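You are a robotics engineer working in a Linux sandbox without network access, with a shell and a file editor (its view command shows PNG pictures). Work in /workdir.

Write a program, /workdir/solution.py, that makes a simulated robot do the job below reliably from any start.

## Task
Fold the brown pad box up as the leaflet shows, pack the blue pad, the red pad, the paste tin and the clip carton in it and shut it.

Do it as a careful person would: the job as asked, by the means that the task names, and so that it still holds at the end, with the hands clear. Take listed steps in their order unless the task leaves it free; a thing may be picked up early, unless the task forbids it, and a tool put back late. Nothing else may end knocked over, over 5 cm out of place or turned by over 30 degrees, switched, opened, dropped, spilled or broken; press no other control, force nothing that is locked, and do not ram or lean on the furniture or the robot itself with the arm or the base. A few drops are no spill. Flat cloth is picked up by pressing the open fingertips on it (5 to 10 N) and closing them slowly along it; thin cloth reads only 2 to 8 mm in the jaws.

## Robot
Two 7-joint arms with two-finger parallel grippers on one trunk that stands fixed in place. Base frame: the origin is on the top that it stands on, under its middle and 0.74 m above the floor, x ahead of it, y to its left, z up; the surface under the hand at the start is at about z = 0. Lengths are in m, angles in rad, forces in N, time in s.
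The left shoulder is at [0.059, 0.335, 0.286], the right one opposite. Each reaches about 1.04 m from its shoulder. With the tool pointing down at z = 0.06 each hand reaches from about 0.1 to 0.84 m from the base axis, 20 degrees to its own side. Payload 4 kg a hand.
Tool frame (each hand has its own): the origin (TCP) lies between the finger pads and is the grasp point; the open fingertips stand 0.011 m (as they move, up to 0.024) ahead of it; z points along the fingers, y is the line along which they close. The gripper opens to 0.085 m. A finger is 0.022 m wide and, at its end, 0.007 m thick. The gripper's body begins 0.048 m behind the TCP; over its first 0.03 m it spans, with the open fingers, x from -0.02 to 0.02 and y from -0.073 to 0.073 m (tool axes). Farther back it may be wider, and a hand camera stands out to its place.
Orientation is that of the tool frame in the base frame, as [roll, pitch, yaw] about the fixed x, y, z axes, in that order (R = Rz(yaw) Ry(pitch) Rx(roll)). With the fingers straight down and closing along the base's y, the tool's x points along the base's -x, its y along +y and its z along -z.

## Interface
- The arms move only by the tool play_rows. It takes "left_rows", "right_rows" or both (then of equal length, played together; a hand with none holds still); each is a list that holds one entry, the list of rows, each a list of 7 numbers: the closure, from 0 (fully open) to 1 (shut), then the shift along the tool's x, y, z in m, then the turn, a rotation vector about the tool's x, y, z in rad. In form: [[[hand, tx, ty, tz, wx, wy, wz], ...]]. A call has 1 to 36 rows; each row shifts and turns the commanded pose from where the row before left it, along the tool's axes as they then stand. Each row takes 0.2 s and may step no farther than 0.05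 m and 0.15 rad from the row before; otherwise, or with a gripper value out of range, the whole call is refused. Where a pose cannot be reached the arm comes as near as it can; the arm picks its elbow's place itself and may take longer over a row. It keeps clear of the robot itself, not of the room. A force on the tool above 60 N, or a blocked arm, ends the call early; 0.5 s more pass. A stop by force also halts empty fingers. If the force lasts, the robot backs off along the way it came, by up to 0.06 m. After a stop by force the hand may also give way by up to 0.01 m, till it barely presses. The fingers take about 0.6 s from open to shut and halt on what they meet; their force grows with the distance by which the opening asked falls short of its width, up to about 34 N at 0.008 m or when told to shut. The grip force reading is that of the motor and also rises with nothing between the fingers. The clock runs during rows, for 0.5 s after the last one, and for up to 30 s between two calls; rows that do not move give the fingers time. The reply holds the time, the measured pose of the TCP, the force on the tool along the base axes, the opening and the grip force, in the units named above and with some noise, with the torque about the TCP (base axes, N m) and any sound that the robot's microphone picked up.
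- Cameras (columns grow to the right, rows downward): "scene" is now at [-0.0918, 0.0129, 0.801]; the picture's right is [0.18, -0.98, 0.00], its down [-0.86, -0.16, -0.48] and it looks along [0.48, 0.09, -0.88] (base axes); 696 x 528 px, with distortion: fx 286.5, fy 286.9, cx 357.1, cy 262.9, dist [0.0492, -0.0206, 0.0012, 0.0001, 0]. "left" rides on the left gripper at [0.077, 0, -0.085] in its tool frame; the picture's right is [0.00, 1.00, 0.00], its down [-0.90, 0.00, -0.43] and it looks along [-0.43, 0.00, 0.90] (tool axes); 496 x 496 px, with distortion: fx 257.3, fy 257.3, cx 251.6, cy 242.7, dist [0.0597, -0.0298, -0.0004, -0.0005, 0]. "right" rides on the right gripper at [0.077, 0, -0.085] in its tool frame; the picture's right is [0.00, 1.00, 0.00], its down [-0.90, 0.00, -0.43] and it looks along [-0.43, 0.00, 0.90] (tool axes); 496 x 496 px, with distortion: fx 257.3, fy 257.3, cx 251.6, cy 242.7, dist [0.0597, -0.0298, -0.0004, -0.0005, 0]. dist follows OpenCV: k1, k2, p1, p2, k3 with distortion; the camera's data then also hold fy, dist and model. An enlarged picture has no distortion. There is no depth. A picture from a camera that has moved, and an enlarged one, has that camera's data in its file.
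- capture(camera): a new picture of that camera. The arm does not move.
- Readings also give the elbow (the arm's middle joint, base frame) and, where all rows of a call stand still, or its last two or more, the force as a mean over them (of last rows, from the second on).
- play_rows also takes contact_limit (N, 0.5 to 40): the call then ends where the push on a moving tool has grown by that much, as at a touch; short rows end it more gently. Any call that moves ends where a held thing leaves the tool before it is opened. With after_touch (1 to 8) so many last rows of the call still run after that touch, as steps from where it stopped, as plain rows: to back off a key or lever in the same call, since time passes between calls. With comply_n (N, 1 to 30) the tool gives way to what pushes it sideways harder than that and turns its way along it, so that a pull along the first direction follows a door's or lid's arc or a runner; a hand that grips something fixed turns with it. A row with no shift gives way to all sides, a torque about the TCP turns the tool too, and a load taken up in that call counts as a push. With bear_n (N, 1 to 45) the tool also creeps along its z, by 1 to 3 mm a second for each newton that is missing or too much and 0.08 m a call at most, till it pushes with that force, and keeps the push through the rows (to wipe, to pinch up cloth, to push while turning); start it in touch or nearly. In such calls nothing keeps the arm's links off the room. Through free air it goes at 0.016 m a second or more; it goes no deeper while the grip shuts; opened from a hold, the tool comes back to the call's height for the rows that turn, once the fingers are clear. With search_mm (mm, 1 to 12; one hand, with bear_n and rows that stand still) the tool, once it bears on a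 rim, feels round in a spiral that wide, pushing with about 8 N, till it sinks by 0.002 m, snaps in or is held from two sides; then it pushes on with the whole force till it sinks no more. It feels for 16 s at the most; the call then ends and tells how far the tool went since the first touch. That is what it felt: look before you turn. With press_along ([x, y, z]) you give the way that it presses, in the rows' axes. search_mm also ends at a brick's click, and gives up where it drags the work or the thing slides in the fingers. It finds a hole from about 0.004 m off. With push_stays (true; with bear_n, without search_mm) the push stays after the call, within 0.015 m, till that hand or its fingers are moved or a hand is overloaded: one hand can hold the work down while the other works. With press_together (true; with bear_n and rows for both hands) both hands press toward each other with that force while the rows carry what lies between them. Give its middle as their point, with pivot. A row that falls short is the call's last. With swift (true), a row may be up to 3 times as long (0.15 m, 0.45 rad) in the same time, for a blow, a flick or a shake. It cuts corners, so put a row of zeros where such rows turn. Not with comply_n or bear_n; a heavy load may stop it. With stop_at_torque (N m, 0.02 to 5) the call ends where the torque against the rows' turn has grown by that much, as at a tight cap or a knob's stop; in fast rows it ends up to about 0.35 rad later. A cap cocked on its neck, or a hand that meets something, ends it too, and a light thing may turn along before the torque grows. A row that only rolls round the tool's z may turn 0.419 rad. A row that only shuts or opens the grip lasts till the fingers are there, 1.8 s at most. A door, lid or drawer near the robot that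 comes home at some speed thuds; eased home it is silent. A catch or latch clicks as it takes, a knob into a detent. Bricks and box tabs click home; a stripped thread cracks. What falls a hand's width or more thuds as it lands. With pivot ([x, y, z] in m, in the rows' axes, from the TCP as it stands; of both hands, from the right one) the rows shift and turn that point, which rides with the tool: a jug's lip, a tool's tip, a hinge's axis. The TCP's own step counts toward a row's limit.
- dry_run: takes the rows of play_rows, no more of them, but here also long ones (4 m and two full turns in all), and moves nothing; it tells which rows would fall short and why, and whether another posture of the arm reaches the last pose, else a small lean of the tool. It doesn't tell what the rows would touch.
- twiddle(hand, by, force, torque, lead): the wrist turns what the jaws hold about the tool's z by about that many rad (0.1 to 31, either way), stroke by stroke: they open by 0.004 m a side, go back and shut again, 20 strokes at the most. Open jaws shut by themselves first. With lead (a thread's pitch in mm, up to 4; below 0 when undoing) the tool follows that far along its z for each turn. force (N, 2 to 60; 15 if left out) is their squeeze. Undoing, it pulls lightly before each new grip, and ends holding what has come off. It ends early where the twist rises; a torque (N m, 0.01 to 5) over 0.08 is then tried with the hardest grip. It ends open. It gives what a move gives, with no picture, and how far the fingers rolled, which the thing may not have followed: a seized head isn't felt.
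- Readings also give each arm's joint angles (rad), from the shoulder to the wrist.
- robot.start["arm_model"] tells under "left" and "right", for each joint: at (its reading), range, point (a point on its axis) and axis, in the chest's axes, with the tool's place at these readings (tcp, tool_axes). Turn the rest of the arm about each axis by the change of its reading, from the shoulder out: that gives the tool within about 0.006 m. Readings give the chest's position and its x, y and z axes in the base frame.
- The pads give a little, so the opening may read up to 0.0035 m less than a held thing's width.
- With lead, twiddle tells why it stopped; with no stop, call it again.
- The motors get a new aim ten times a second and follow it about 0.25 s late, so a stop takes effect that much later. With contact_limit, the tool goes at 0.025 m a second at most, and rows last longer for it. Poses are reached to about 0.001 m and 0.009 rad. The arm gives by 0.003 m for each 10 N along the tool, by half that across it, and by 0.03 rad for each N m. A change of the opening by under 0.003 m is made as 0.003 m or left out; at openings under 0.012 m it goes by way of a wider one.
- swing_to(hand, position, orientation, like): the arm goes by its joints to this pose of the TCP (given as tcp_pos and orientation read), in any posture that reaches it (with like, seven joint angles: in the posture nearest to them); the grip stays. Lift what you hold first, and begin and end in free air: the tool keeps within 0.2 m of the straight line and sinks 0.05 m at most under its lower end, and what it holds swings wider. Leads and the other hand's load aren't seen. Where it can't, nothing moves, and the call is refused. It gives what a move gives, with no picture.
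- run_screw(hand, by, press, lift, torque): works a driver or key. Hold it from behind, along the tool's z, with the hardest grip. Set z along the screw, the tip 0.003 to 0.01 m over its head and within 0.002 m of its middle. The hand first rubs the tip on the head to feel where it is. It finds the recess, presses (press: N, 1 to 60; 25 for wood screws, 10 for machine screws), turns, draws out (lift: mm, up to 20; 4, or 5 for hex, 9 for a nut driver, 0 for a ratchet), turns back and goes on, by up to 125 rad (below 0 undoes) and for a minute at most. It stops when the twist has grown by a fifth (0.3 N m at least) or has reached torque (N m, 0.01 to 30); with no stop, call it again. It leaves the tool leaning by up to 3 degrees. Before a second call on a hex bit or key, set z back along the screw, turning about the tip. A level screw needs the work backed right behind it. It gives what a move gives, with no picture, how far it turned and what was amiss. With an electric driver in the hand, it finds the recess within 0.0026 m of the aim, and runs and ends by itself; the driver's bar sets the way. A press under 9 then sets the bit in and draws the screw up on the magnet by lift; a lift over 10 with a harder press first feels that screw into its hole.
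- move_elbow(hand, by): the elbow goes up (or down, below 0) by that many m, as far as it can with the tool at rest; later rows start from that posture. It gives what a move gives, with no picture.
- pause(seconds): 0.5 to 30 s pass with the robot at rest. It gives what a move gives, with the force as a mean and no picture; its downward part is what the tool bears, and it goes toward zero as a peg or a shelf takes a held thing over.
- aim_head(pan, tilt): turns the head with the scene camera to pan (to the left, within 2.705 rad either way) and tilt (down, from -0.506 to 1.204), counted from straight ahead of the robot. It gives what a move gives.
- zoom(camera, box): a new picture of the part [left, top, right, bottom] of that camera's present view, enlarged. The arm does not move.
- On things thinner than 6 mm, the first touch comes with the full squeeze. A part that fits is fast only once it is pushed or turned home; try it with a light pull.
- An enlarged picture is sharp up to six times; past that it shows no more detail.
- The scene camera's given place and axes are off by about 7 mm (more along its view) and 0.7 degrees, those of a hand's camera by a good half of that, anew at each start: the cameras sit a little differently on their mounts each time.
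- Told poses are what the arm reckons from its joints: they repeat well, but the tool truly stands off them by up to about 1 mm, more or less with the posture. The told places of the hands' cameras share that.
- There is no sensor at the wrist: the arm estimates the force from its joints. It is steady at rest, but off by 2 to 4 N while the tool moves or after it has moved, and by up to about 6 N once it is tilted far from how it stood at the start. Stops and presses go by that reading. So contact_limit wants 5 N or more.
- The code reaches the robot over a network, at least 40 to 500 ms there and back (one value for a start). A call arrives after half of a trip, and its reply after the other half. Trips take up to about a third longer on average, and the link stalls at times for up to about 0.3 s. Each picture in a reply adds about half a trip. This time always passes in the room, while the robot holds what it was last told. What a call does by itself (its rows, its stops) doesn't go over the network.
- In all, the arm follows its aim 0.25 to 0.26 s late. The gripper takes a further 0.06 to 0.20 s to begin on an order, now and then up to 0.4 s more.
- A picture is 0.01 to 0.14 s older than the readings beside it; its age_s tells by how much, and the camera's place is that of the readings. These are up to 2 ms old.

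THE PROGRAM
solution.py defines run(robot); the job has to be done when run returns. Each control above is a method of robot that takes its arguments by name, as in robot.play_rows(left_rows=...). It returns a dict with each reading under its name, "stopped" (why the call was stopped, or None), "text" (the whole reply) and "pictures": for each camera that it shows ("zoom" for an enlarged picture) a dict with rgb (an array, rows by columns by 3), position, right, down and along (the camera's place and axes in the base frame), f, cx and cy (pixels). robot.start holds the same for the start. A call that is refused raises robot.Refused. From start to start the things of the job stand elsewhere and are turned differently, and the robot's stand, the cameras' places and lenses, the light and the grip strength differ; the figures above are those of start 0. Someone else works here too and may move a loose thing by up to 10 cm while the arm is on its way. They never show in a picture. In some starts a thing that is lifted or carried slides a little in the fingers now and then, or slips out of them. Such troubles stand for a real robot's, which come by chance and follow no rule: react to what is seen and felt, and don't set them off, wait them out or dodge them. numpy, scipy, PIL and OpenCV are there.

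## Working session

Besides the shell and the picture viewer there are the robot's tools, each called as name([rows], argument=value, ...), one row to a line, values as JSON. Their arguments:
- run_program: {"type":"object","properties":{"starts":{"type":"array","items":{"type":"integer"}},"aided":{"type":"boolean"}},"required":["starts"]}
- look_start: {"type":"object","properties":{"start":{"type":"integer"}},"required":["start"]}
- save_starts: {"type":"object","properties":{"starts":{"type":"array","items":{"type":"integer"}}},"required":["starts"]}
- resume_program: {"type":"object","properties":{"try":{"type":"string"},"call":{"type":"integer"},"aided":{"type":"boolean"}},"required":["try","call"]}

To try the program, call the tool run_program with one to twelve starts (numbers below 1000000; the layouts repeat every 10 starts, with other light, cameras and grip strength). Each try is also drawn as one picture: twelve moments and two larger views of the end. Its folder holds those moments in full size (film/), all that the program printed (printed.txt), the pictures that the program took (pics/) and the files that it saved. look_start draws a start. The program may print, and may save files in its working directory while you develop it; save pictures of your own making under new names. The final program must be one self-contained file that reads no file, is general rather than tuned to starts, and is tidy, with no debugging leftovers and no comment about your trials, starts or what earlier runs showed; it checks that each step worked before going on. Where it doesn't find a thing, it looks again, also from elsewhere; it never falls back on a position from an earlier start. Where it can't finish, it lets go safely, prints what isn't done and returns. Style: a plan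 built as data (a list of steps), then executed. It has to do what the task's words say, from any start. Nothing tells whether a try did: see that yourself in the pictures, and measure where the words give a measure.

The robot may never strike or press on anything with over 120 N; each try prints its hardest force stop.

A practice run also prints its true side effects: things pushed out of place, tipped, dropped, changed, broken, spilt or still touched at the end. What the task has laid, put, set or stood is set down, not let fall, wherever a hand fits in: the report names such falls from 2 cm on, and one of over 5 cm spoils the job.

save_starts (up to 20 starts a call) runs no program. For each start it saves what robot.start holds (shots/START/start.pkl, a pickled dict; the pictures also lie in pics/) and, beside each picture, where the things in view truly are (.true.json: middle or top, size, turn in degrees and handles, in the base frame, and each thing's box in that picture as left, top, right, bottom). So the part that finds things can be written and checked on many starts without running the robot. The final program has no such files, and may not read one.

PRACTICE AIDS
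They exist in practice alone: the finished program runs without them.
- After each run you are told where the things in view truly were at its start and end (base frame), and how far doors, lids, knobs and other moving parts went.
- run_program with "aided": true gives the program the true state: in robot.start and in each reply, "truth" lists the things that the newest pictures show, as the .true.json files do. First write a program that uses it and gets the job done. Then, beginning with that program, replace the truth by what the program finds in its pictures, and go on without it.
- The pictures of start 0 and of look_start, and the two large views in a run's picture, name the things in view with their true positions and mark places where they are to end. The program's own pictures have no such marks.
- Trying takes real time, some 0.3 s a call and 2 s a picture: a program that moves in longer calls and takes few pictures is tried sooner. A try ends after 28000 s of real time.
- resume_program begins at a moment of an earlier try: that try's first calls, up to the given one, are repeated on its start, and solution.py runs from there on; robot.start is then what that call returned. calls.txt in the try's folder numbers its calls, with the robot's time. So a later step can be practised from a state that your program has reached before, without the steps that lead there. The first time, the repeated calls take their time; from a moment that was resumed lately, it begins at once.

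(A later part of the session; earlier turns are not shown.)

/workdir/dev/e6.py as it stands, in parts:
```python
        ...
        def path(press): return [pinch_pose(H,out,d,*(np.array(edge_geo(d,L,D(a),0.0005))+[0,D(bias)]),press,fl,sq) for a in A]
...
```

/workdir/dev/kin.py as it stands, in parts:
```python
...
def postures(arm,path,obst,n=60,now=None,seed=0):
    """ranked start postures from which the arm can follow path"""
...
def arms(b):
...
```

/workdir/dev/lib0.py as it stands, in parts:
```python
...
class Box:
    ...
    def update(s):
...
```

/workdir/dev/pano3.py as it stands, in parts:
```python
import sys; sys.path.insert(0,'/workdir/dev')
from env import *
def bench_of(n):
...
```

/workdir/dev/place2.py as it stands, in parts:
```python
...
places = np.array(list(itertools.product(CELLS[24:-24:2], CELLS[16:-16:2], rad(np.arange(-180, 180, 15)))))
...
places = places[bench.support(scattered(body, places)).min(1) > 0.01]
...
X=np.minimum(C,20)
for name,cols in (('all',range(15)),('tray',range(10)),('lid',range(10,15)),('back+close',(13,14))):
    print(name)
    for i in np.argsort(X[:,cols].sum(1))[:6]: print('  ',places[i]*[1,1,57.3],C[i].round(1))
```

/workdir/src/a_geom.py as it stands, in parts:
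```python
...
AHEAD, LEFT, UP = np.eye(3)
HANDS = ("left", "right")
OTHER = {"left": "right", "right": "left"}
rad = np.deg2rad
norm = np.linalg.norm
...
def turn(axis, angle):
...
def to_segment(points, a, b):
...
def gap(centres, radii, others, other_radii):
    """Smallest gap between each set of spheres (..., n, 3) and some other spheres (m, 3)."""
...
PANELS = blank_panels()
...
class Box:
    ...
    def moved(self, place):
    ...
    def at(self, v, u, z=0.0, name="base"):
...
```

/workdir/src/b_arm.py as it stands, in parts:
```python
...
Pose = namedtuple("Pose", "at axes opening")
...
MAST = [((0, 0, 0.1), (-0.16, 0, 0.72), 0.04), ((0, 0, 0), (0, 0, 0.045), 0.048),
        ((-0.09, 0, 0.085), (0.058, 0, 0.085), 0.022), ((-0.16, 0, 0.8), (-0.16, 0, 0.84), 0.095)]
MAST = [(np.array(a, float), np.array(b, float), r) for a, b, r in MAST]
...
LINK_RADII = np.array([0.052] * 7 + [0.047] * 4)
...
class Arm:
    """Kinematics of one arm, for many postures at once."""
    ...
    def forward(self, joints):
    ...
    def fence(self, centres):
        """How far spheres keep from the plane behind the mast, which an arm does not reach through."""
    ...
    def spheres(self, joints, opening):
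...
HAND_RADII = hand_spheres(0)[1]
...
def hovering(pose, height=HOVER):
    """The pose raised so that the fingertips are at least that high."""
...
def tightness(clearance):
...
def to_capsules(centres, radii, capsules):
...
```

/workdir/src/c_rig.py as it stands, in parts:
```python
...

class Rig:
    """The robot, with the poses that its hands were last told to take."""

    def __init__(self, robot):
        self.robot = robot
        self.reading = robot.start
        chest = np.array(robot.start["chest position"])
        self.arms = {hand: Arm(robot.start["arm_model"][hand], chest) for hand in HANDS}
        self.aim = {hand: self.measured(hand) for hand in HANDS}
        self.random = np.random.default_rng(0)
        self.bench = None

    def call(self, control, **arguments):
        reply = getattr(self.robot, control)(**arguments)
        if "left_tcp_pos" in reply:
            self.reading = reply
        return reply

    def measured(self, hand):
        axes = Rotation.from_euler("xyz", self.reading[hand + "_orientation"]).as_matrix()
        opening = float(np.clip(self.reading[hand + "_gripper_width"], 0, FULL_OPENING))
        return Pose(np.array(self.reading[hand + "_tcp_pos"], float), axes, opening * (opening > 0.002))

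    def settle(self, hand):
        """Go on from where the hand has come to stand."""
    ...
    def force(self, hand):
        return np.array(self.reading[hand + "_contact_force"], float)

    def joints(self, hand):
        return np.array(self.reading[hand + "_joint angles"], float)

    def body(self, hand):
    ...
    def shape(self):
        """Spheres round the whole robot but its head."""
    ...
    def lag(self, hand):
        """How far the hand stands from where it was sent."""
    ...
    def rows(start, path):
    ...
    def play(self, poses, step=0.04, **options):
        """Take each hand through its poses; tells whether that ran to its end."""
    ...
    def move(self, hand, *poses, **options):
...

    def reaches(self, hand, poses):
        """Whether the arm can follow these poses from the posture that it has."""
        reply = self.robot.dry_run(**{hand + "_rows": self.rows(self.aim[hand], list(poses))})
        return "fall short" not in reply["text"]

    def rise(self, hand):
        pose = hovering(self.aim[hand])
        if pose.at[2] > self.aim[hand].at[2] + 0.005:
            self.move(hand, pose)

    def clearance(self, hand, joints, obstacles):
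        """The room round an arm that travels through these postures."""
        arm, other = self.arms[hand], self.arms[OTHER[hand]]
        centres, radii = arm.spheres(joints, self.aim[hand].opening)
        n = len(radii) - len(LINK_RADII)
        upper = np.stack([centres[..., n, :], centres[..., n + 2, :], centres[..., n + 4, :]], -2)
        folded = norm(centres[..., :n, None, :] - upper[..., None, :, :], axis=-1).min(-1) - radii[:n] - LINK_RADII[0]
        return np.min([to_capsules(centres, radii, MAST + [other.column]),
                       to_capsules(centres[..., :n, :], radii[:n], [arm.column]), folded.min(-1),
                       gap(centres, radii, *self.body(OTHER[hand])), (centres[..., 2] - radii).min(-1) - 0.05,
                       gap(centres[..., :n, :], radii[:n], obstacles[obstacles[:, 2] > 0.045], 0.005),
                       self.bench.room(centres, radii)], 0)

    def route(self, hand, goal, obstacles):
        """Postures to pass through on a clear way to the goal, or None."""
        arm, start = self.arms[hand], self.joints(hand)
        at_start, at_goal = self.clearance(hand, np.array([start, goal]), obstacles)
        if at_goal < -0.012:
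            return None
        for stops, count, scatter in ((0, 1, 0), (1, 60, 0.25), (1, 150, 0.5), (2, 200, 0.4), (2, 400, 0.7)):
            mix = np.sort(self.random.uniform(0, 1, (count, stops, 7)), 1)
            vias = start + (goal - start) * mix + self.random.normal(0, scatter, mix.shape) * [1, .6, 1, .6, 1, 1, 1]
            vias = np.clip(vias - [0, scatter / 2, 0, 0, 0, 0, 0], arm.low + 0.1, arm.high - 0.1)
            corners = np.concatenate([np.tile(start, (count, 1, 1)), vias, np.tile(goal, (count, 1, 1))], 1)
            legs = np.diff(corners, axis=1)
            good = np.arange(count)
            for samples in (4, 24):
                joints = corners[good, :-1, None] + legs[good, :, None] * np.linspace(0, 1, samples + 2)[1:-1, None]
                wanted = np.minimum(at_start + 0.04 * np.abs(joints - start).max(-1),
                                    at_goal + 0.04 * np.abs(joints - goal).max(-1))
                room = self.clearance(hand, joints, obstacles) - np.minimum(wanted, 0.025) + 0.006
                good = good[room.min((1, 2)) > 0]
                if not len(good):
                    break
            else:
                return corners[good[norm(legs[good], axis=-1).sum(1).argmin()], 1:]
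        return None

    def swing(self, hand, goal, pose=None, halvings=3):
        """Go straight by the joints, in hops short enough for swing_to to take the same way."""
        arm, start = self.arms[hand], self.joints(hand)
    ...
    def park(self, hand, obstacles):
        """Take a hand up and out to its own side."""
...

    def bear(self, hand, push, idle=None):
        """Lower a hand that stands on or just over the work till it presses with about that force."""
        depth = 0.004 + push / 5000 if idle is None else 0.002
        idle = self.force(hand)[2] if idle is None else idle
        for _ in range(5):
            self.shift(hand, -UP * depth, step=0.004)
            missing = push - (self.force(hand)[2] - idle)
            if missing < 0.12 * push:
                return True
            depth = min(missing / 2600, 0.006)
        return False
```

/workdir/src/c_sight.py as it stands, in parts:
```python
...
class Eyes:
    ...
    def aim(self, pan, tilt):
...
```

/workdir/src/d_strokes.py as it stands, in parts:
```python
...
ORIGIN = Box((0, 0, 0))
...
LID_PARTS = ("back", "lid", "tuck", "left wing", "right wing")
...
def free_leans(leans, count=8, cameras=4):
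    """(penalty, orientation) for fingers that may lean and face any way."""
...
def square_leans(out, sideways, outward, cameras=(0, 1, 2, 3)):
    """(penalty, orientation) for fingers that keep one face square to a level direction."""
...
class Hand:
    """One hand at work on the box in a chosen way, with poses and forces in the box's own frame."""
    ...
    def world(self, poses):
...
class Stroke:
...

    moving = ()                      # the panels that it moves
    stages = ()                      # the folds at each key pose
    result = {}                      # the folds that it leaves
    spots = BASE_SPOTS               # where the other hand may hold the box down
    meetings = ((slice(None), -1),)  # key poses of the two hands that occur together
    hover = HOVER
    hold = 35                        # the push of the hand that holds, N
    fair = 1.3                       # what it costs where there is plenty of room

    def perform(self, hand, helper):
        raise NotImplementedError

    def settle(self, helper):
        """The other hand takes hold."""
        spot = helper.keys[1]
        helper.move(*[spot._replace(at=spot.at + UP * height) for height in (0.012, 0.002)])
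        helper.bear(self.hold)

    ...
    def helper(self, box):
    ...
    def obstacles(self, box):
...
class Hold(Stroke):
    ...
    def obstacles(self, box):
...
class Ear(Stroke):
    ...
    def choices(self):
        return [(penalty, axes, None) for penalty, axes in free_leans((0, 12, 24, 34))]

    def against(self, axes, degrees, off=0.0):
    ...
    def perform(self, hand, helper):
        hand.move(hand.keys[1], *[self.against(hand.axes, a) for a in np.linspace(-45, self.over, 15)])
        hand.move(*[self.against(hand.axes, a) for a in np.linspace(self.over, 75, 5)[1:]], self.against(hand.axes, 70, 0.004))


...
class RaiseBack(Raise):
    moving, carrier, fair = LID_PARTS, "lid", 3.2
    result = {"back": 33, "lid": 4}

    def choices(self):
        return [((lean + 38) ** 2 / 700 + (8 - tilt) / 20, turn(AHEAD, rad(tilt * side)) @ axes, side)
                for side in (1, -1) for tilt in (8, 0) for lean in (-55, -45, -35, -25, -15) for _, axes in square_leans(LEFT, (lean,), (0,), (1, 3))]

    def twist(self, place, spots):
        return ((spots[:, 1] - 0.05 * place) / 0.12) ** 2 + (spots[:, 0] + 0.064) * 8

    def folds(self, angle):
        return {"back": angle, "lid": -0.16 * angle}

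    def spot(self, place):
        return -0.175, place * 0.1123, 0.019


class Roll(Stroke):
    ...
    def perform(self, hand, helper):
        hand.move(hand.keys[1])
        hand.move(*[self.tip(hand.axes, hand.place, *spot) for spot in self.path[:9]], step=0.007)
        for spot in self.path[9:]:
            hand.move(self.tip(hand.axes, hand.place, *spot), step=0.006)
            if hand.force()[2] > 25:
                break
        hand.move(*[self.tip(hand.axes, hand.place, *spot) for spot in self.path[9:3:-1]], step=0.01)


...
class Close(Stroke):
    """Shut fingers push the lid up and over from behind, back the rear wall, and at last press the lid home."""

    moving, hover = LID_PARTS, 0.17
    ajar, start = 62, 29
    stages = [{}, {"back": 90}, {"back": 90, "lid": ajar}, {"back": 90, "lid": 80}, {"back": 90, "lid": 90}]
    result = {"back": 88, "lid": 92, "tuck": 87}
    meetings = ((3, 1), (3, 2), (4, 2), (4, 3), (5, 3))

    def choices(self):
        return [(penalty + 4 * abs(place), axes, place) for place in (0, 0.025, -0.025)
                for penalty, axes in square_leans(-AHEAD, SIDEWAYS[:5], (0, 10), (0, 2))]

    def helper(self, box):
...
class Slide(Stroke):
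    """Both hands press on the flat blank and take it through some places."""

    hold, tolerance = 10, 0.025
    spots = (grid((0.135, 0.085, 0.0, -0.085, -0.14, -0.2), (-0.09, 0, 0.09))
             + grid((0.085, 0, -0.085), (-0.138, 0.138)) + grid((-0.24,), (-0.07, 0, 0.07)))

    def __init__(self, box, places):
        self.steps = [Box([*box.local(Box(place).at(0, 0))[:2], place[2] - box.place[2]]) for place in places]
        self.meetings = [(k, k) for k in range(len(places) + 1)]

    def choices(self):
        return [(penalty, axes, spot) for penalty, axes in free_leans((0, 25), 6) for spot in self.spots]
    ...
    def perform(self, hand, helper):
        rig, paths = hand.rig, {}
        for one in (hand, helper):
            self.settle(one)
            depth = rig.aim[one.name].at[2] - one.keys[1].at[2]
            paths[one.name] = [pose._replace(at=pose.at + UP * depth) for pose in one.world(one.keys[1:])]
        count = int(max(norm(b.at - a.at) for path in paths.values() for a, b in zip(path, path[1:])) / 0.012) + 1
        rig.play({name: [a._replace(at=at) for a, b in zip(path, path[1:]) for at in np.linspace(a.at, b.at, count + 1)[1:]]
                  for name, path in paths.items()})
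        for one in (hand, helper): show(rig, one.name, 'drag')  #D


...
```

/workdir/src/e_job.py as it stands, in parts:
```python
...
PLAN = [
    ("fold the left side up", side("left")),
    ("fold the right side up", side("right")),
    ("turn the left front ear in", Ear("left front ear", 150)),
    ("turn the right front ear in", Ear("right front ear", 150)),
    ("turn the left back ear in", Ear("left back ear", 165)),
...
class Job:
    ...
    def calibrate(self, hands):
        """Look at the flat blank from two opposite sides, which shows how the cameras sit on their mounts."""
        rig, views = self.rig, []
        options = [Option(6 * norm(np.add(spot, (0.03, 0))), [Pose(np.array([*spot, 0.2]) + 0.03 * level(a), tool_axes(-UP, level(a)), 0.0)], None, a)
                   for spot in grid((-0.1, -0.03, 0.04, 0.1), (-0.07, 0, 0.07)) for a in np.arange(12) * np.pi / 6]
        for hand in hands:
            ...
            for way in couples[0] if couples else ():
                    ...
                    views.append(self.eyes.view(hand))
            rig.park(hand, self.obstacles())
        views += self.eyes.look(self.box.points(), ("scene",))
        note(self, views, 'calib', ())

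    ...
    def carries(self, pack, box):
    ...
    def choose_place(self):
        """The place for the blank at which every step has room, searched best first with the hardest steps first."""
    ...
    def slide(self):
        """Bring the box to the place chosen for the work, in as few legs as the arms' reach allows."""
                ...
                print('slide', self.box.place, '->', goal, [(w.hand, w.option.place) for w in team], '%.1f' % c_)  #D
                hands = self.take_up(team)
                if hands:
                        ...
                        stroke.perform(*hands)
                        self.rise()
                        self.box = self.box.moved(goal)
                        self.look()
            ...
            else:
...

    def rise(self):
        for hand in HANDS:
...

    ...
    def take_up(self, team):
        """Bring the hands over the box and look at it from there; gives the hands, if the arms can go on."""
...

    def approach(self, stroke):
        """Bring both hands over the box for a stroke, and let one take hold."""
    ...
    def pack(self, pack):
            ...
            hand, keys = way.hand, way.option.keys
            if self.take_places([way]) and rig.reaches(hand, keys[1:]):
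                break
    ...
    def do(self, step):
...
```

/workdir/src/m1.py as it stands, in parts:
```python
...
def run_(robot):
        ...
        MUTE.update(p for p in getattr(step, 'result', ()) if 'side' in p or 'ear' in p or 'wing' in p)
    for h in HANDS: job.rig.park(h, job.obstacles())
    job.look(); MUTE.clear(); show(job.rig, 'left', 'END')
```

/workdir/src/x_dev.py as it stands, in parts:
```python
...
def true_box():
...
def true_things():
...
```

```bash
cd /workdir; grep -v '^---' runs/046_start14/printed.txt | cut -c1-170 | sed -n '/== 12/,$p' | grep -v "^   beyond"
```

```text
== 12 fold the tuck of the lid up #556
  costs ['1.2', '1.4', '1.4', '1.5', '1.5']
   left z[ 0.   -0.47 -0.88] x[-1.  0.  0.] -0.075 c0.7 right z[-0.18  0.18 -0.97] x[ 0.7 -0.7 -0.3] (-0.16, 0.08) c0.5
  sett1019 F89 R83 I96 | lag [-1 -1  0] F [-1 -2  1] w0 | 0.371 -0.095 40 t0 #566 773s
  foll1114 F89 R83 I96 T1 | lag [-13   1   3] F [-16  -1   1] w0 | 0.372 -0.095 40 t0 #571 780s
  foll1114 F89 R83 I96 T7 | lag [-13   1   1] F [-15  -2   0] w0 | 0.372 -0.095 40 t0 #572 781s
  foll1114 F89 R83 I96 T10 | lag [-14   1   2] F [-17   0   1] w0 | 0.374 -0.094 39 t0 #573 782s
  foll1114 F89 R83 I96 T22 | lag [-15   2   2] F [-18   0   2] w0 | 0.374 -0.094 39 t0 #574 784s
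  foll1114 F89 R83 I96 T41 | lag [-15   2   5] F [-16   1   7] w0 | 0.374 -0.094 39 t0 #575 785s
  foll1114 F89 R83 I96 T28 | lag [0 0 0] F [1 0 0] w0 | 0.374 -0.094 39 t0 #576 787s
  foll1114 F89 R83 I96 T28 | lag [0 0 0] F [0 1 2] w0 | 0.374 -0.094 39 t0 #577 788s
  foll1114 F89 R83 I96 T90 | lag [-4  0  2] F [-6  1  3] w0 | 0.374 -0.094 39 t0 #578 792s
  foll1114 F89 R83 I96 T46 | lag [0 0 0] F [0 0 1] w0 | 0.374 -0.094 39 t0 #579 794s
  REST    F89 R83 I96 T46 | lag [0 1 0] F [-1  1  1] w0 | 0.374 -0.095 39 t0 #584 796s
== 13 raise the back wall #584
  costs ['2.7', '2.8', '2.9', '3.0', '3.0']
   left z[ 0.26  0.   -0.97] x[-1.   0.  -0.3] 1 c1.7 right z[-0.18  0.18 -0.97] x[ 0.7 -0.7 -0.3] (0, 0) c0.3
  sett1019 F89 R83 I96 T46 | lag [0 0 0] F [-1 -1  1] w0 | 0.374 -0.095 40 t0 #593 810s
  perf1201 F89 R83 I96 T46 | lag [0 3 0] F [0 4 3] w3 | 0.374 -0.095 40 t0 #598 816s
  perf1202 F89 R83 I96 B88 L-2 T46 | lag [-4  3  0] F [-8  3 -2] w3 | 0.375 -0.094 39 t0 #599 820s
  perf1203 F89 R83 I96 B53 L-2 T46 | lag [ 0  3 -1] F [-1  5 -3] w3 | 0.376 -0.094 39 t0 #600 822s
  REST    F89 R83 I96 B36 L-2 T46 | lag [0 0 0] F [-1  0 -1] w41 | 0.375 -0.094 39 t0 #606 826s
== 14 pack the blue pad #606
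   left 0.3
  grip    F89 R83 I96 B36 T46 | lag [0 0 0] F [0 0 2] w45 | 0.375 -0.094 39 t0 #614 842s
  over    F89 R83 I96 B36 T46 | lag [-1  0 -1] F [-1  0 -2] w45 | 0.375 -0.094 39 t0 #615 848s
  down    F89 R83 I96 B36 T46 | lag [0 0 0] F [-1  1 -1] w45 | 0.375 -0.094 39 t0 #619 851s
blue pad [-0.026 -0.054  0.012] 129.0 0
== 15 pack the red pad #624
   right 0.4
  grip    F89 R83 I96 B36 T46 | lag [0 0 1] F [-1  0  1] w45 | 0.375 -0.094 39 t0 #632 873s
  over    F89 R83 I96 B36 T46 | lag [ 0 -1  1] F [ 1  1 -2] w45 | 0.375 -0.094 39 t0 #633 879s
  down    F89 R83 I96 B36 T46 | lag [1 0 9] F [-4 -3 20] w37 | 0.375 -0.094 39 t0 #637 882s
red pad [-0.027  0.054  0.012] 129.0 0
== 16 pack the paste tin #642
   right 0.2
  grip    F89 R83 I96 B36 T46 | lag [0 0 1] F [-2 -1 -1] w44 | 0.375 -0.094 39 t0 #649 901s
  over    F89 R83 I96 B36 T46 | lag [ 0 -1  0] F [-1 -1  1] w44 | 0.375 -0.094 39 t0 #650 907s
  down    F89 R83 I96 B36 T46 | lag [0 0 0] F [-1 -1  0] w44 | 0.375 -0.094 39 t0 #654 910s
paste tin [0.022 0.055 0.014] 90.0 0
== 17 pack the clip carton #659
   right 0.2
  grip    F89 R83 I96 B36 T46 | lag [0 0 1] F [ 0 -2  1] w70 | 0.375 -0.094 39 t0 #666 926s
  over    F89 R83 I96 B36 T46 | lag [0 0 0] F [ 0 -2  0] w70 | 0.375 -0.094 39 t0 #667 932s
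  down    F89 R83 I96 B36 T46 | lag [0 0 0] F [ 0 -1  2] w70 | 0.375 -0.094 39 t0 #671 935s
clip carton [ 0.021 -0.036  0.014] 129.0 0
== 18 shut the lid #676
  costs ['1.6', '1.7', '1.8', '1.8', '1.8']
   left z[ 0.   -0.47 -0.88] x[ 1. -0.  0.] 0 c0.9 right z[-0.5   0.22 -0.84] x[-0.  -1.  -0.3] 0 c0.8
  sett1359 F89 R83 I96 B36 T46 | lag [1 0 0] F [4 0 2] w0 | 0.375 -0.094 39 t0 #689 972s
  perf1363 F89 R83 I96 B91 L28 T46 | lag [-1  0  1] F [-2  0  5] w0 | 0.374 -0.095 39 t0 #692 977s
  perf1365 F89 R83 I96 B91 L28 T46 | lag [0 0 1] F [-2 -2  0] w0 | 0.374 -0.095 39 t0 #693 978s
  perf1366 F89 R83 I96 B91 L59 T46 | lag [0 1 1] F [-1 -1  4] w0 | 0.374 -0.095 39 t0 #694 981s
  perf1370 F89 R83 I96 B89 L64 T58 | lag [0 0 1] F [ 0 -1  3] w0 | 0.374 -0.095 39 t0 #698 986s
  perf1372 F89 R83 I96 B89 L64 T58 | lag [-1  0  0] F [-1  1  2] w0 | 0.374 -0.095 39 t0 #699 989s
  perf1374 F89 R83 I96 B90 L62 T59 | lag [-4  0  0] F [-5 -1  1] w0 | 0.374 -0.095 39 t0 #700 990s
  perf1376 F89 R83 I96 B90 L62 T74 | lag [0 0 1] F [ 4 -1  4] w0 | 0.374 -0.095 39 t0 #701 992s
  perf1376 F89 R83 I96 B90 L64 T85 | lag [2 0 2] F [ 8 -1  6] w0 | 0.374 -0.095 39 t0 #702 993s
  perf1376 F89 R83 I96 B87 L68 T97 | lag [3 0 2] F [ 8 -1  5] w0 | 0.374 -0.095 39 t0 #703 994s
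  perf1376 F89 R83 I96 B86 L72 T98 | lag [4 0 3] F [ 8 -2  4] w0 | 0.374 -0.095 39 t0 #704 995s
  perf1376 F89 R83 I96 B86 L77 T100 | lag [4 0 2] F [ 9 -2  4] w0 | 0.374 -0.095 39 t0 #705 996s
  perf1376 F89 R83 I96 B86 L80 T101 | lag [ 4 -1  4] F [ 6 -2  5] w0 | 0.374 -0.095 39 t0 #706 998s
  perf1378 F89 R83 I96 B86 L81 T92 | lag [0 0 4] F [ 0  3 10] w0 | 0.372 -0.097 39 t0 #708 1001s
  perf1381 F89 R84 I96 B87 L92 T88 | lag [1 0 2] F [ 0 -1  6] w0 | 0.372 -0.097 39 t0 #710 1005s
  perf1382 F89 R84 I96 B87 L92 T87 | lag [-1  0  0] F [-1  1  0] w0 | 0.372 -0.097 39 t0 #711 1007s
  REST    F89 R84 I96 B87 L92 T87 | lag [-1  1  0] F [0 1 1] w0 | 0.372 -0.097 39 t0 #716 1009s
  END     F89 R84 I96 B87 L92 T87 lS89 rS89 lfe90 rfe90 lbe89 rbe89 lW90 rW96 | lag [0 0 0] F [ 0 -1  0] w0 | 0.372 -0.097 38 t0 #722 1024s
.
.
.
.
.
.
.
.
.
.
.
.
.
.
.
.
.
.
.
.
.
.
.
.
.
.
.
.
.
.
.
.
.
.
.
.
.
.
.
.
```

```bash
cd /workdir; python3 - <<'EOF'
p='src/c_rig.py'; s=open(p).read()
a=s.index('    def clearance(self'); b=s.index('    def bear(self')
new='''    def clearance(self, hand, joints, obstacles):
        """The room round an arm that travels through these postures."""
        arm, other = self.arms[hand], self.arms[OTHER[hand]]
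        centres, radii = arm.spheres(joints, self.aim[hand].opening)
        n = len(HAND_RADII)
        folded = norm(centres[..., :n, None, :] - centres[..., None, n:n + 5:2, :], axis=-1).min(-1) - radii[:n] - LINK_RADII[0]
        return np.min([to_capsules(centres, radii, MAST + [other.column]), arm.fence(centres),
                       to_capsules(centres[..., :n, :], radii[:n], [arm.column]), folded.min(-1),
                       norm(centres[..., n - 1, :2] - arm.shoulder[:2], axis=-1) - 0.11,
                       gap(centres, radii, *self.body(OTHER[hand])) - 0.012, (centres[..., 2] - radii).min(-1) - 0.05,
                       gap(centres[..., :n, :], radii[:n], obstacles[obstacles[:, 2] > 0.045], 0.005),
                       self.bench.room(centres, radii)], 0)

    def route(self, hand, goal, obstacles):
        """Postures to pass through on a clear way to the goal, or None."""
        start = self.joints(hand)
        at_start, at_goal = self.clearance(hand, np.array([start, goal]), obstacles)

        def clear(a, b):
            a, b = np.broadcast_arrays(np.atleast_2d(a), b)
            good = np.arange(len(a))
            for samples in (3, 22):
                joints = a[good, None] + (b - a)[good, None] * np.linspace(0, 1, samples + 1)[1:, None]
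                wanted = np.minimum(at_start + 0.04 * np.abs(joints - start).max(-1), at_goal + 0.04 * np.abs(joints - goal).max(-1))
                if len(good):
                    good = good[(self.clearance(hand, joints, obstacles) > np.minimum(wanted, 0.025) - 0.005).all(1)]
            return good

        if at_goal < -0.004:
            return None
        if len(clear(start, goal)):
            return [goal]
        for count, scatter in ((120, 0.2), (300, 0.4), (400, 0.6)):
            vias = start + (goal - start) * self.random.uniform(0, 1, (count, 7))
            drawn = np.array([TUCKED, RAISED])[self.random.integers(2, size=count)]
            vias[:, 1:6] += (drawn - vias)[:, 1:6] * self.random.uniform(0, 1, (count, 1))
            vias = np.clip(vias + self.random.normal(0, scatter, vias.shape) * [1, 0.5, 1, 0.5, 1, 1, 1], *POSTURES)
            couples = np.array(list(itertools.product(vias[clear(start, vias)], vias[clear(goal, vias)]))).reshape(-1, 2, 7)
            lengths = sum(norm(b - a, axis=1) for a, b in ((start, couples[:, 0]), couples.swapaxes(0, 1), (couples[:, 1], goal)))
            couples = couples[np.argsort(lengths * self.random.uniform(1, 1 + scatter, len(lengths)))[:3 * count]]
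            for first, second in couples[clear(couples[:, 0], couples[:, 1])]:
                return [first, second, goal] if (first != second).any() else [first, goal]
        return None

    def swing(self, hand, goal, pose=None, halvings=3):
        """Go straight by the joints, in hops short enough for swing_to to take the same way; tells whether it did."""
        arm, start = self.arms[hand], self.joints(hand)
        tcp, axes, points, _ = arm.forward(np.linspace(start, goal, 12))
        direct = (to_segment(tcp, tcp[0], tcp[-1] + 1e-6).max() < 0.1 and tcp[:, 2].min() > tcp[[0, -1], 2].min() - 0.03
                  and np.abs(goal - start)[:6].max() < 1.3)
        if direct or not halvings:
            end = pose or Pose(tcp[-1], axes[-1], 0)
            try:
                reply = self.call("swing_to", hand=hand, position=end.at.tolist(), like=goal.tolist(),
                                  orientation=Rotation.from_matrix(end.axes).as_euler("xyz").tolist())
            except self.robot.Refused:
                print('    room', self.clearance(hand, np.array([start, goal]), np.zeros((0, 3))), start, goal)  #D
                if halvings < 3:
                    return False
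            else:
                end = self.measured(hand) if reply["stopped"] else end
                self.aim[hand] = end._replace(opening=self.aim[hand].opening)
                return not reply["stopped"] and norm(self.reading[hand + "_elbow"] - points[-1, 3]) < 0.04
        return self.swing(hand, (start + goal) / 2, None, halvings - 1) and self.swing(hand, goal, pose, halvings - 1)

    def make_room(self, hand, obstacles):
        """Ease a hand away from whatever it stands close to."""
        joints = self.joints(hand) + self.random.normal(0, 0.06, (200, 7))
        room = self.clearance(hand, np.vstack([joints, self.joints(hand)]), obstacles)
        tcp, axes, _, _ = self.arms[hand].forward(joints)
        room[:-1] -= np.maximum(self.aim[hand].at[2] - tcp[:, 2], 0)
        if room[-1] < 0.008 and room.argmax() < len(joints):
            self.move(hand, Pose(tcp[room.argmax()], axes[room.argmax()], self.aim[hand].opening))

    def travel(self, hand, joints, obstacles, pose=None):
        """Bring an arm through free air to a posture, which is that of the pose if one is given."""
        self.rise(hand)
        if pose and np.abs(joints - self.joints(hand)).max() < 0.03:
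            return self.move(hand, pose._replace(opening=self.aim[hand].opening))
        for _ in range(3):
            route = self.route(hand, joints, obstacles)
            if route is None:
                return False
            if all(self.swing(hand, via) for via in route[:-1]) and self.swing(hand, joints, pose):
                return True
            self.make_room(hand, obstacles)
        return False

    def stand_aside(self, hand, centres, obstacles, room=0.08):
        """Take an arm the shortest way to where it is well clear of these points."""
        arm, now = self.arms[hand], self.joints(hand)
        self.rise(hand)
        if gap(*self.body(hand), centres, 0.05) > room:
            return True
        joints = np.array([[pan, *shape[1:6], roll] for pan in np.linspace(-2.9, 2.9, 21) for shape in (TUCKED, RAISED)
                           for roll in np.clip(now[6] + np.array([-1.5, 0, 1.5]), -2.9, 2.9)])
        cost = (np.abs(joints - now) @ [1, 0.5, 0.3, 0.3, 0.2, 0.2, 0.2] + tightness(self.clearance(hand, joints, obstacles) - 0.01)
                + 60 * np.maximum(room - gap(*arm.spheres(joints, self.aim[hand].opening), centres, 0.05), 0))
        return any(self.travel(hand, joints[n], obstacles) for n in np.argsort(cost)[:9:2] if np.isfinite(cost[n]))

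    def take_places(self, wanted, obstacles):
        """Bring each hand over the start of its way, in an order that keeps them apart; an idle arm stands aside."""
        self.rise(*HANDS)
        swept = {way.hand: way.centres.reshape(-1, 3) for way in wanted}
        for hand in set(HANDS) - set(swept):
            self.stand_aside(hand, swept[OTHER[hand]], obstacles)
        waiting = {way.hand: way for way in wanted}
        for attempt in range(4):
            for hand in [*waiting, *waiting][:2 * len(waiting) - 1]:
                if hand in waiting and self.travel(hand, waiting[hand].joints, obstacles, waiting[hand].start):
                    del waiting[hand]
            if not waiting:
                return self.play({way.hand: [way.start] for way in wanted})
            way = list(waiting.values())[attempt % len(waiting)]
            passage = self.arms[way.hand].spheres(np.linspace(self.joints(way.hand), way.joints, 8), 0.0)[0]
            self.stand_aside(OTHER[way.hand], passage.reshape(-1, 3), obstacles, 0.1 + 0.05 * attempt)
            waiting = {way.hand: way, **{other.hand: other for other in wanted}}
        return False

'''
s=s[:a]+new+s[b:]
s=s.replace('''    def rise(self, hand):
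        pose = hovering(self.aim[hand])
        if pose.at[2] > self.aim[hand].at[2] + 0.005:
            self.move(hand, pose)
''','''    def rise(self, *hands):
        for hand in hands:
            pose = hovering(self.aim[hand])
            if pose.at[2] > self.aim[hand].at[2] + 0.005:
                self.move(hand, pose)
                if norm(self.lag(hand)) > 0.004:
                    self.settle(hand)
''')
s=s.replace('''    def reaches(self, hand, poses):
        """Whether the arm can follow these poses from the posture that it has."""
        reply = self.robot.dry_run(**{hand + "_rows": self.rows(self.aim[hand], list(poses))})
        return "fall short" not in reply["text"]
''','''    def reaches(self, poses):
        """Whether each arm can follow its poses from the posture that it has."""
        reply = self.robot.dry_run(**{hand + "_rows": self.rows(self.aim[hand], list(poses[hand])) for hand in poses})
        return "fall short" not in reply["text"]
''')
s=s.replace('''class Rig:''','''POSTURES = np.array([[-2.95, -0.5, -1.8, 0.6, -2.95, -1.95, -2.95], [2.95, 1.5, 1.8, 2.48, 2.95, 1.95, 2.95]])
TUCKED = np.array([0, -0.3, 0, 2.25, 0, 1.19, 0])
RAISED = np.array([0, 0.15, 0, 1.65, 0, 1.34, 0])


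class Rig:''')
open(p,'w').write(s)

p='src/d_strokes.py'; s=open(p).read()
s=s.replace('''    moving, carrier, fair = LID_PARTS, "lid", 3.2
    result = {"back": 33, "lid": 4}

    def choices(self):
        return [((lean + 38) ** 2 / 700 + (8 - tilt) / 20, turn(AHEAD, rad(tilt * side)) @ axes, side)
                for side in (1, -1) for tilt in (8, 0) for lean in (-55, -45, -35, -25, -15) for _, axes in square_leans(LEFT, (lean,), (0,), (1, 3))]
''','''    moving, carrier, fair, over = LID_PARTS, "lid", 2.0, 76
    result = {"back": 25, "lid": 0}

    def choices(self):
        return [((lean + 28) ** 2 / 900 + (8 - tilt) / 20, turn(AHEAD, rad(tilt * side)) @ axes, side)
                for side in (1, -1) for tilt in (8, 0) for lean in (-55, -45, -35, -25, -15, -5)
                for _, axes in square_leans(LEFT, (lean,), (0,), (1, 3))]
''')
s=s.replace('"lid": -0.16 * angle}','"lid": -0.2 * angle}')
s=s.replace("ajar, start = 62, 29","ajar, start = 62, 20")
s=s.replace('''        return [(penalty, axes, None) for penalty, axes in free_leans((0, 12, 24, 34))]
''','''        outward = np.sign(PANELS[self.ear].hinge[1])
        return [(penalty + 5 * max(axes[1, 2] * outward, 0), axes, None)
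                for penalty, axes in free_leans((0, 12, 24, 34)) if axes[1, 2] * outward < 0.16]
''')
s=s.replace('''        hand.move(hand.keys[1], *[self.against(hand.axes, a) for a in np.linspace(-45, self.over, 15)])
''','''        hand.move(hand.keys[1])
        hand.move(*[self.against(hand.axes, a) for a in np.linspace(-45, self.over, 15)], contact_limit=16)
''')
s=s.replace('''    def perform(self, hand, helper):
        raise NotImplementedError
''','''    together = False                 # whether the two hands go through their key poses side by side

    def perform(self, hand, helper):
        raise NotImplementedError
''').replace('''plenty of room

    together''','''plenty of room
    together''')
s=s.replace("    hold, tolerance = 10, 0.025\n","    hold, tolerance, together = 10, 0.025, True\n")
open(p,'w').write(s)

p='src/e_job.py'; s=open(p).read()
a=s.index('    def rise(self):'); b=s.index('    def approach(self')
s=s[:a]+'''    def take_up(self, stroke, team):
        """Bring the hands over the box and look at it from there; gives the hands, if the arms can go on."""
        hands = [Hand(self, way) for way in team]
        keys = [{hand.name: hand.world(hand.keys[1:])} for hand in hands]
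        if stroke.together:
            keys = [dict(keys[0], **keys[-1])]
        if self.rig.take_places(team[::-1], self.obstacles()) and all(map(self.rig.reaches, keys)):
            self.look()
            return hands
        return None

    def stand_clear(self):
        """Take both arms away from the box and out of the head's sight of it."""
        sight = np.linspace(self.box.points()[::12], MAST[-1][0], 8)[:-2].reshape(-1, 3)
        for hand in HANDS * 2:
            self.rig.stand_aside(hand, sight, self.obstacles(), 0.02)

'''+s[b:]
s=s.replace("self.take_up(team)","self.take_up(stroke, team)").replace("                        self.rise()\n","                        self.rig.rise(*HANDS)\n")
s=s.replace("if self.take_places([way]) and rig.reaches(hand, keys[1:]):","if rig.take_places([way], self.obstacles()) and rig.reaches({hand: keys[1:]}):")
s=s.replace('''            rig.park(hand, self.obstacles())
        views +=''','''        self.stand_clear()
        views +=''')
s=s.replace('''        for one in (hand, helper):
            self.rig.rise(one.name)
''','''        self.rig.rise(hand.name, helper.name)
''')
open(p,'w').write(s)
p='src/m1.py'; s=open(p).read()
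s=s.replace("for h in HANDS: job.rig.park(h, job.obstacles())","job.stand_clear()")
open(p,'w').write(s)
EOF
cat > dev/ksim.py <<'EOF'
"""kinematic run of the whole plan"""
import sys; sys.path.insert(0,'/workdir/dev')
import env, pano3
from pano3 import *
class K:
    class Refused(Exception): pass
    def __init__(s,n):
        s.start=fake.start(n); s.calls=0; s.t=0; s.swings=0; s.refused=0; s.short=0
        s.arms={h:Arm(s.start['arm_model'][h],np.array(s.start['chest position'])) for h in HANDS}
        s.q={h:np.array(s.start[h+'_joint angles']) for h in HANDS}; s.w={h:0.085 for h in HANDS}; s.worst=1
    def reply(s):
        r=dict(stopped=None,text='',t=0); s.calls+=1
        for h in HANDS:
            tcp,ax,pts,_=s.arms[h].forward(s.q[h])
            r.update({h+'_tcp_pos':tcp,h+'_orientation':Rotation.from_matrix(ax).as_euler('xyz'),h+'_gripper_width':s.w[h],h+'_contact_force':np.zeros(3),h+'_joint angles':s.q[h],h+'_elbow':pts[3]})
        return r
    def selfroom(s,h,Q,qo):
        C,r=s.arms[h].spheres(Q,s.w[h]); o=OTHER[h]
        return np.minimum(to_capsules(C,r,MAST)+0.004,gap(C,r,*s.arms[o].spheres(qo,s.w[o]))-0.006)
    def swing_to(s,hand,position,orientation,like):
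        if s.selfroom(hand,np.linspace(s.q[hand],like,20),s.q[OTHER[hand]]).min()<0: s.refused+=1; raise s.Refused()
        s.swings+=1; s.q[hand]=np.array(like); return s.reply()
    def follow(s,kw):
        q=dict(s.q); bad=False; aim={h:s.arms[h].forward(q[h])[:2] for h in HANDS}; w=dict(s.w)
        hs=[h for h in HANDS if h+'_rows' in kw]
        for i in range(len(kw[hs[0]+'_rows'][0])):
            for h in hs:
                row=kw[h+'_rows'][0][i]; p0,R0=aim[h]; n=int(max(norm(row[1:4])/0.04,norm(row[4:])/0.14))+1
                w[h]=float(np.interp(row[0],[0,1],[0.085,0]))
                for f in np.arange(1,n+1)/n:
                    p=p0+R0@row[1:4]*f; R=R0@Rotation.from_rotvec(np.array(row[4:])*f).as_matrix()
                    for _ in range(3):
                        tcp,ax,pts,axs=s.arms[h].forward(q[h]); J=np.vstack([np.cross(axs,tcp-pts).T,0.3*axs.T])
                        e=np.concatenate([p-tcp,0.3*Rotation.from_matrix(R@ax.T).as_rotvec()])
                        q[h]=np.clip(q[h]+J.T@np.linalg.solve(J@J.T+1e-5*np.eye(6),e),s.arms[h].low,s.arms[h].high)
                    bad|=norm(e)>0.01
                aim[h]=p,R
        return q,w,bad
    def play_rows(s,**kw):
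        s.q,s.w,bad=s.follow(kw); s.short+=bad; return s.reply()
    def dry_run(s,**kw): return dict(text='fall short' if s.follow(kw)[2] else '')
def main(n):
    bench=bench_of(n).bench; k=K(n); job=Job(k); job.rig.bench=bench; job.box=true_box(); job.things=true_things()
    env.show=lambda *a:None; env.note=lambda *a:None; env.true_things=lambda:job.things
    def look(folds=None,*a,**kw): job.box=job.box.folded(folds or {})
    job.look=look; job.eyes.view=lambda c:None; job.eyes.look=lambda *a:[]; job.eyes.face=lambda p:None
    def perf(self,*hands):
        for h in hands[::-1]: h.rig.move(h.name,*h.world(h.keys[1:] if h is hands[0] or self.together else h.keys[1:2]))
    for c in (Crease,Ear,Raise,Roll,Pinch,Close,Slide,Tow): c.perform=perf; c.settle=lambda self,h:None
    job.calibrate(('left',)); job.place=job.choose_place(); job.slide(); job.calibrate(HANDS)
    print('prepared',k.swings,k.refused,k.short)
    for i,(name,step) in enumerate(PLAN):
        t=time.time(); a=k.swings,k.refused,k.short; job.do(step); print('==',i,name,'swings %d refused %d short %d'%(k.swings-a[0],k.refused-a[1],k.short-a[2]),'%.1fs'%(time.time()-t),k.q['left'].round(1),k.q['right'].round(1))
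    job.stand_clear(); print('total',k.swings,k.refused,k.short,k.q)
main(int(sys.argv[1]))
EOF
export OMP_NUM_THREADS=1; (python3 dev/ksim.py 13 > /tmp/a13.txt 2>&1 & python3 dev/ksim.py 17 > /tmp/a17.txt 2>&1; wait); cut -c1-200 /tmp/a13.txt; grep -E "place|total|Error|Failed" /tmp/a17.txt
```

```text
Traceback (most recent call last):
  File "/workdir/dev/ksim.py", line 55, in <module>
    main(int(sys.argv[1]))
    ~~~~^^^^^^^^^^^^^^^^^^
  File "/workdir/dev/ksim.py", line 50, in main
    job.calibrate(('left',)); job.place=job.choose_place(); job.slide(); job.calibrate(HANDS)
                                        ~~~~~~~~~~~~~~~~^^
  File "<string>", line 1833, in choose_place
env.Failed: there is no room to work on the box
place [-0.175 -0.25   0.   ] cost 12.2 guess 5.4 [1.1 0.5 1.4 1.6 1.7 0.5 0.6 1.7 0.6 0.9 1.3 4.2 1.3 2.9 4.  0.7 0.5 1.3 1.2] 185 2041 37s
total 106 0 0 {'left': array([ 1.45 ,  0.15 ,  0.   ,  1.65 ,  0.   ,  1.34 , -2.373]), 'right': array([ 2.03 , -0.3  ,  0.   ,  2.25 ,  0.   ,  1.19 , -1.513])}
```

```bash
cd /workdir; python3 - <<'EOF'
s=open('dev/place2.py').read()
s+='''
print('packs')
box=ORIGIN
for _,step in PLAN[:14]: box=box.folded(step.result)
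for i in np.argsort(X.sum(1))[:8]:
    print('  ',places[i]*[1,1,57.3],[(lambda w:'%s %.1f'%(w[0].hand,w[0].cost) if w else None)(job.carries(p,box.moved(places[i]))) for _,p in PLAN[14:18]])
'''
s=s.replace("(('all',range(15)),('tray',range(10)),('lid',range(10,15)),('back+close',(13,14)))","(('all',range(15)),)").replace("[:6]: print","[:8]: print")
open('dev/place2.py','w').write(s)
EOF
export OMP_NUM_THREADS=1; (python3 dev/place2.py 13 > /tmp/a13.txt & python3 dev/place2.py 17 > /tmp/a17.txt; wait); cat /tmp/a13.txt /tmp/a17.txt
```

```text
50
234.37479758262634
feasible [45 47 42 48 49 43 23 39 33 23 44 42 44 36 19] 
cheap [43 47 39 46 46 42 18 34 31 19 41 31 41 20 10]
all
   [  -0.225   -0.25  -135.01 ] [1.  0.8 0.8 0.6 3.6 2.2 1.1 1.7 0.6 0.8 1.5 4.4 1.2 2.5 1.8]
   [  -0.25   -0.25 -135.01] [0.9 1.2 0.7 0.7 1.7 2.2 2.6 1.6 0.6 1.7 1.3 4.7 1.3 2.7 2.4]
   [  -0.225   -0.275 -135.01 ] [0.8 1.  0.7 0.7 3.3 1.8 2.7 1.7 0.7 1.7 4.2 2.8 1.  4.5 2. ]
   [ -0.15   -0.225 -15.001] [1.3 0.5 1.1 1.6 2.3 0.5 1.7 1.9 0.9 1.3 1.7 1.  0.8 inf 2.2]
   [-0.175 -0.225  0.   ] [2.1 0.5 2.  1.7 3.  0.5 0.9 1.7 0.7 0.9 2.4 2.  1.1 inf 1. ]
   [  -0.225   -0.275 -120.009] [1.1 0.4 0.9 0.8 2.  0.9 1.7 1.6 0.6 2.2 0.4 4.2 2.  inf 4.3]
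   [  -0.225   -0.3   -120.009] [1.  0.5 0.7 1.4 4.3 0.8 2.3 1.9 1.2 2.4 0.9 3.8 1.2 inf 4.8]
   [-0.175 -0.175 45.003] [4.3 1.6 inf 1.5 1.  1.4 1.9 2.  0.8 1.1 1.  0.9 3.8 4.2 1.9]
packs
   [  -0.225   -0.25  -135.01 ] [None, None, None, None]
   [  -0.25   -0.25 -135.01] [None, None, None, None]
   [  -0.225   -0.275 -135.01 ] [None, None, None, None]
   [ -0.15   -0.225 -15.001] ['left 0.8', 'left 0.7', 'left 0.5', 'left 1.1']
   [-0.175 -0.225  0.   ] ['left 1.2', 'left 0.7', 'left 0.4', 'left 1.2']
   [  -0.225   -0.275 -120.009] [None, None, None, None]
   [  -0.225   -0.3   -120.009] [None, None, None, None]
   [-0.175 -0.175 45.003] ['left 0.7', 'left 1.0', 'left 1.2', 'left 1.2']
60
252.43749380111694
feasible [53 58 50 57 55 48 37 53 47 37 53 42 54 40 29] 
cheap [49 55 44 52 52 46 30 48 44 29 50 28 45 20 15]
all
   [-0.175 -0.25   0.   ] [1.1 0.5 1.4 1.6 1.7 0.5 0.6 1.7 0.6 0.9 1.3 4.2 1.3 2.9 1.2]
   [  -0.225   -0.25  -135.01 ] [1.  0.8 0.8 0.6 3.6 2.2 0.8 1.7 0.6 0.6 1.5 4.4 1.2 2.3 1.8]
   [  -0.25   -0.25 -135.01] [0.9 0.9 0.7 0.7 1.8 2.2 1.6 1.6 0.6 0.9 1.3 4.5 1.3 2.6 2.4]
   [  -0.225   -0.275 -135.01 ] [0.8 1.  0.7 0.7 3.3 1.8 1.7 1.7 0.7 1.1 4.2 2.8 1.  4.7 2. ]
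   [  -0.275   -0.25  -135.01 ] [1.1 1.3 0.6 0.8 1.2 2.1 3.  1.5 1.  2.7 0.8 5.2 1.3 3.2 2.6]
   [  -0.25    -0.275 -135.01 ] [0.7 1.  0.6 0.7 3.  1.7 2.7 1.7 0.7 3.8 2.5 3.3 1.1 2.6 2.4]
   [ -0.15   -0.225 -15.001] [1.3 0.5 1.1 1.6 2.3 0.5 1.7 1.9 0.9 1.3 1.7 1.  0.8 inf 2.2]
   [ -0.275  -0.225 165.012] [0.7 1.  1.5 inf 0.8 0.9 0.5 1.7 0.8 1.  0.7 0.8 1.7 2.9 4.8]
packs
   [-0.175 -0.25   0.   ] ['right 3.9', 'left 0.7', 'left 0.4', 'left 1.2']
   [  -0.225   -0.25  -135.01 ] [None, None, None, None]
   [  -0.25   -0.25 -135.01] [None, None, None, None]
   [  -0.225   -0.275 -135.01 ] [None, None, None, None]
   [  -0.275   -0.25  -135.01 ] [None, None, None, None]
   [  -0.25    -0.275 -135.01 ] [None, None, None, None]
   [ -0.15   -0.225 -15.001] ['left 0.8', 'left 0.7', 'left 0.5', 'left 1.3']
   [ -0.275  -0.225 165.012] [None, None, None, None]
```

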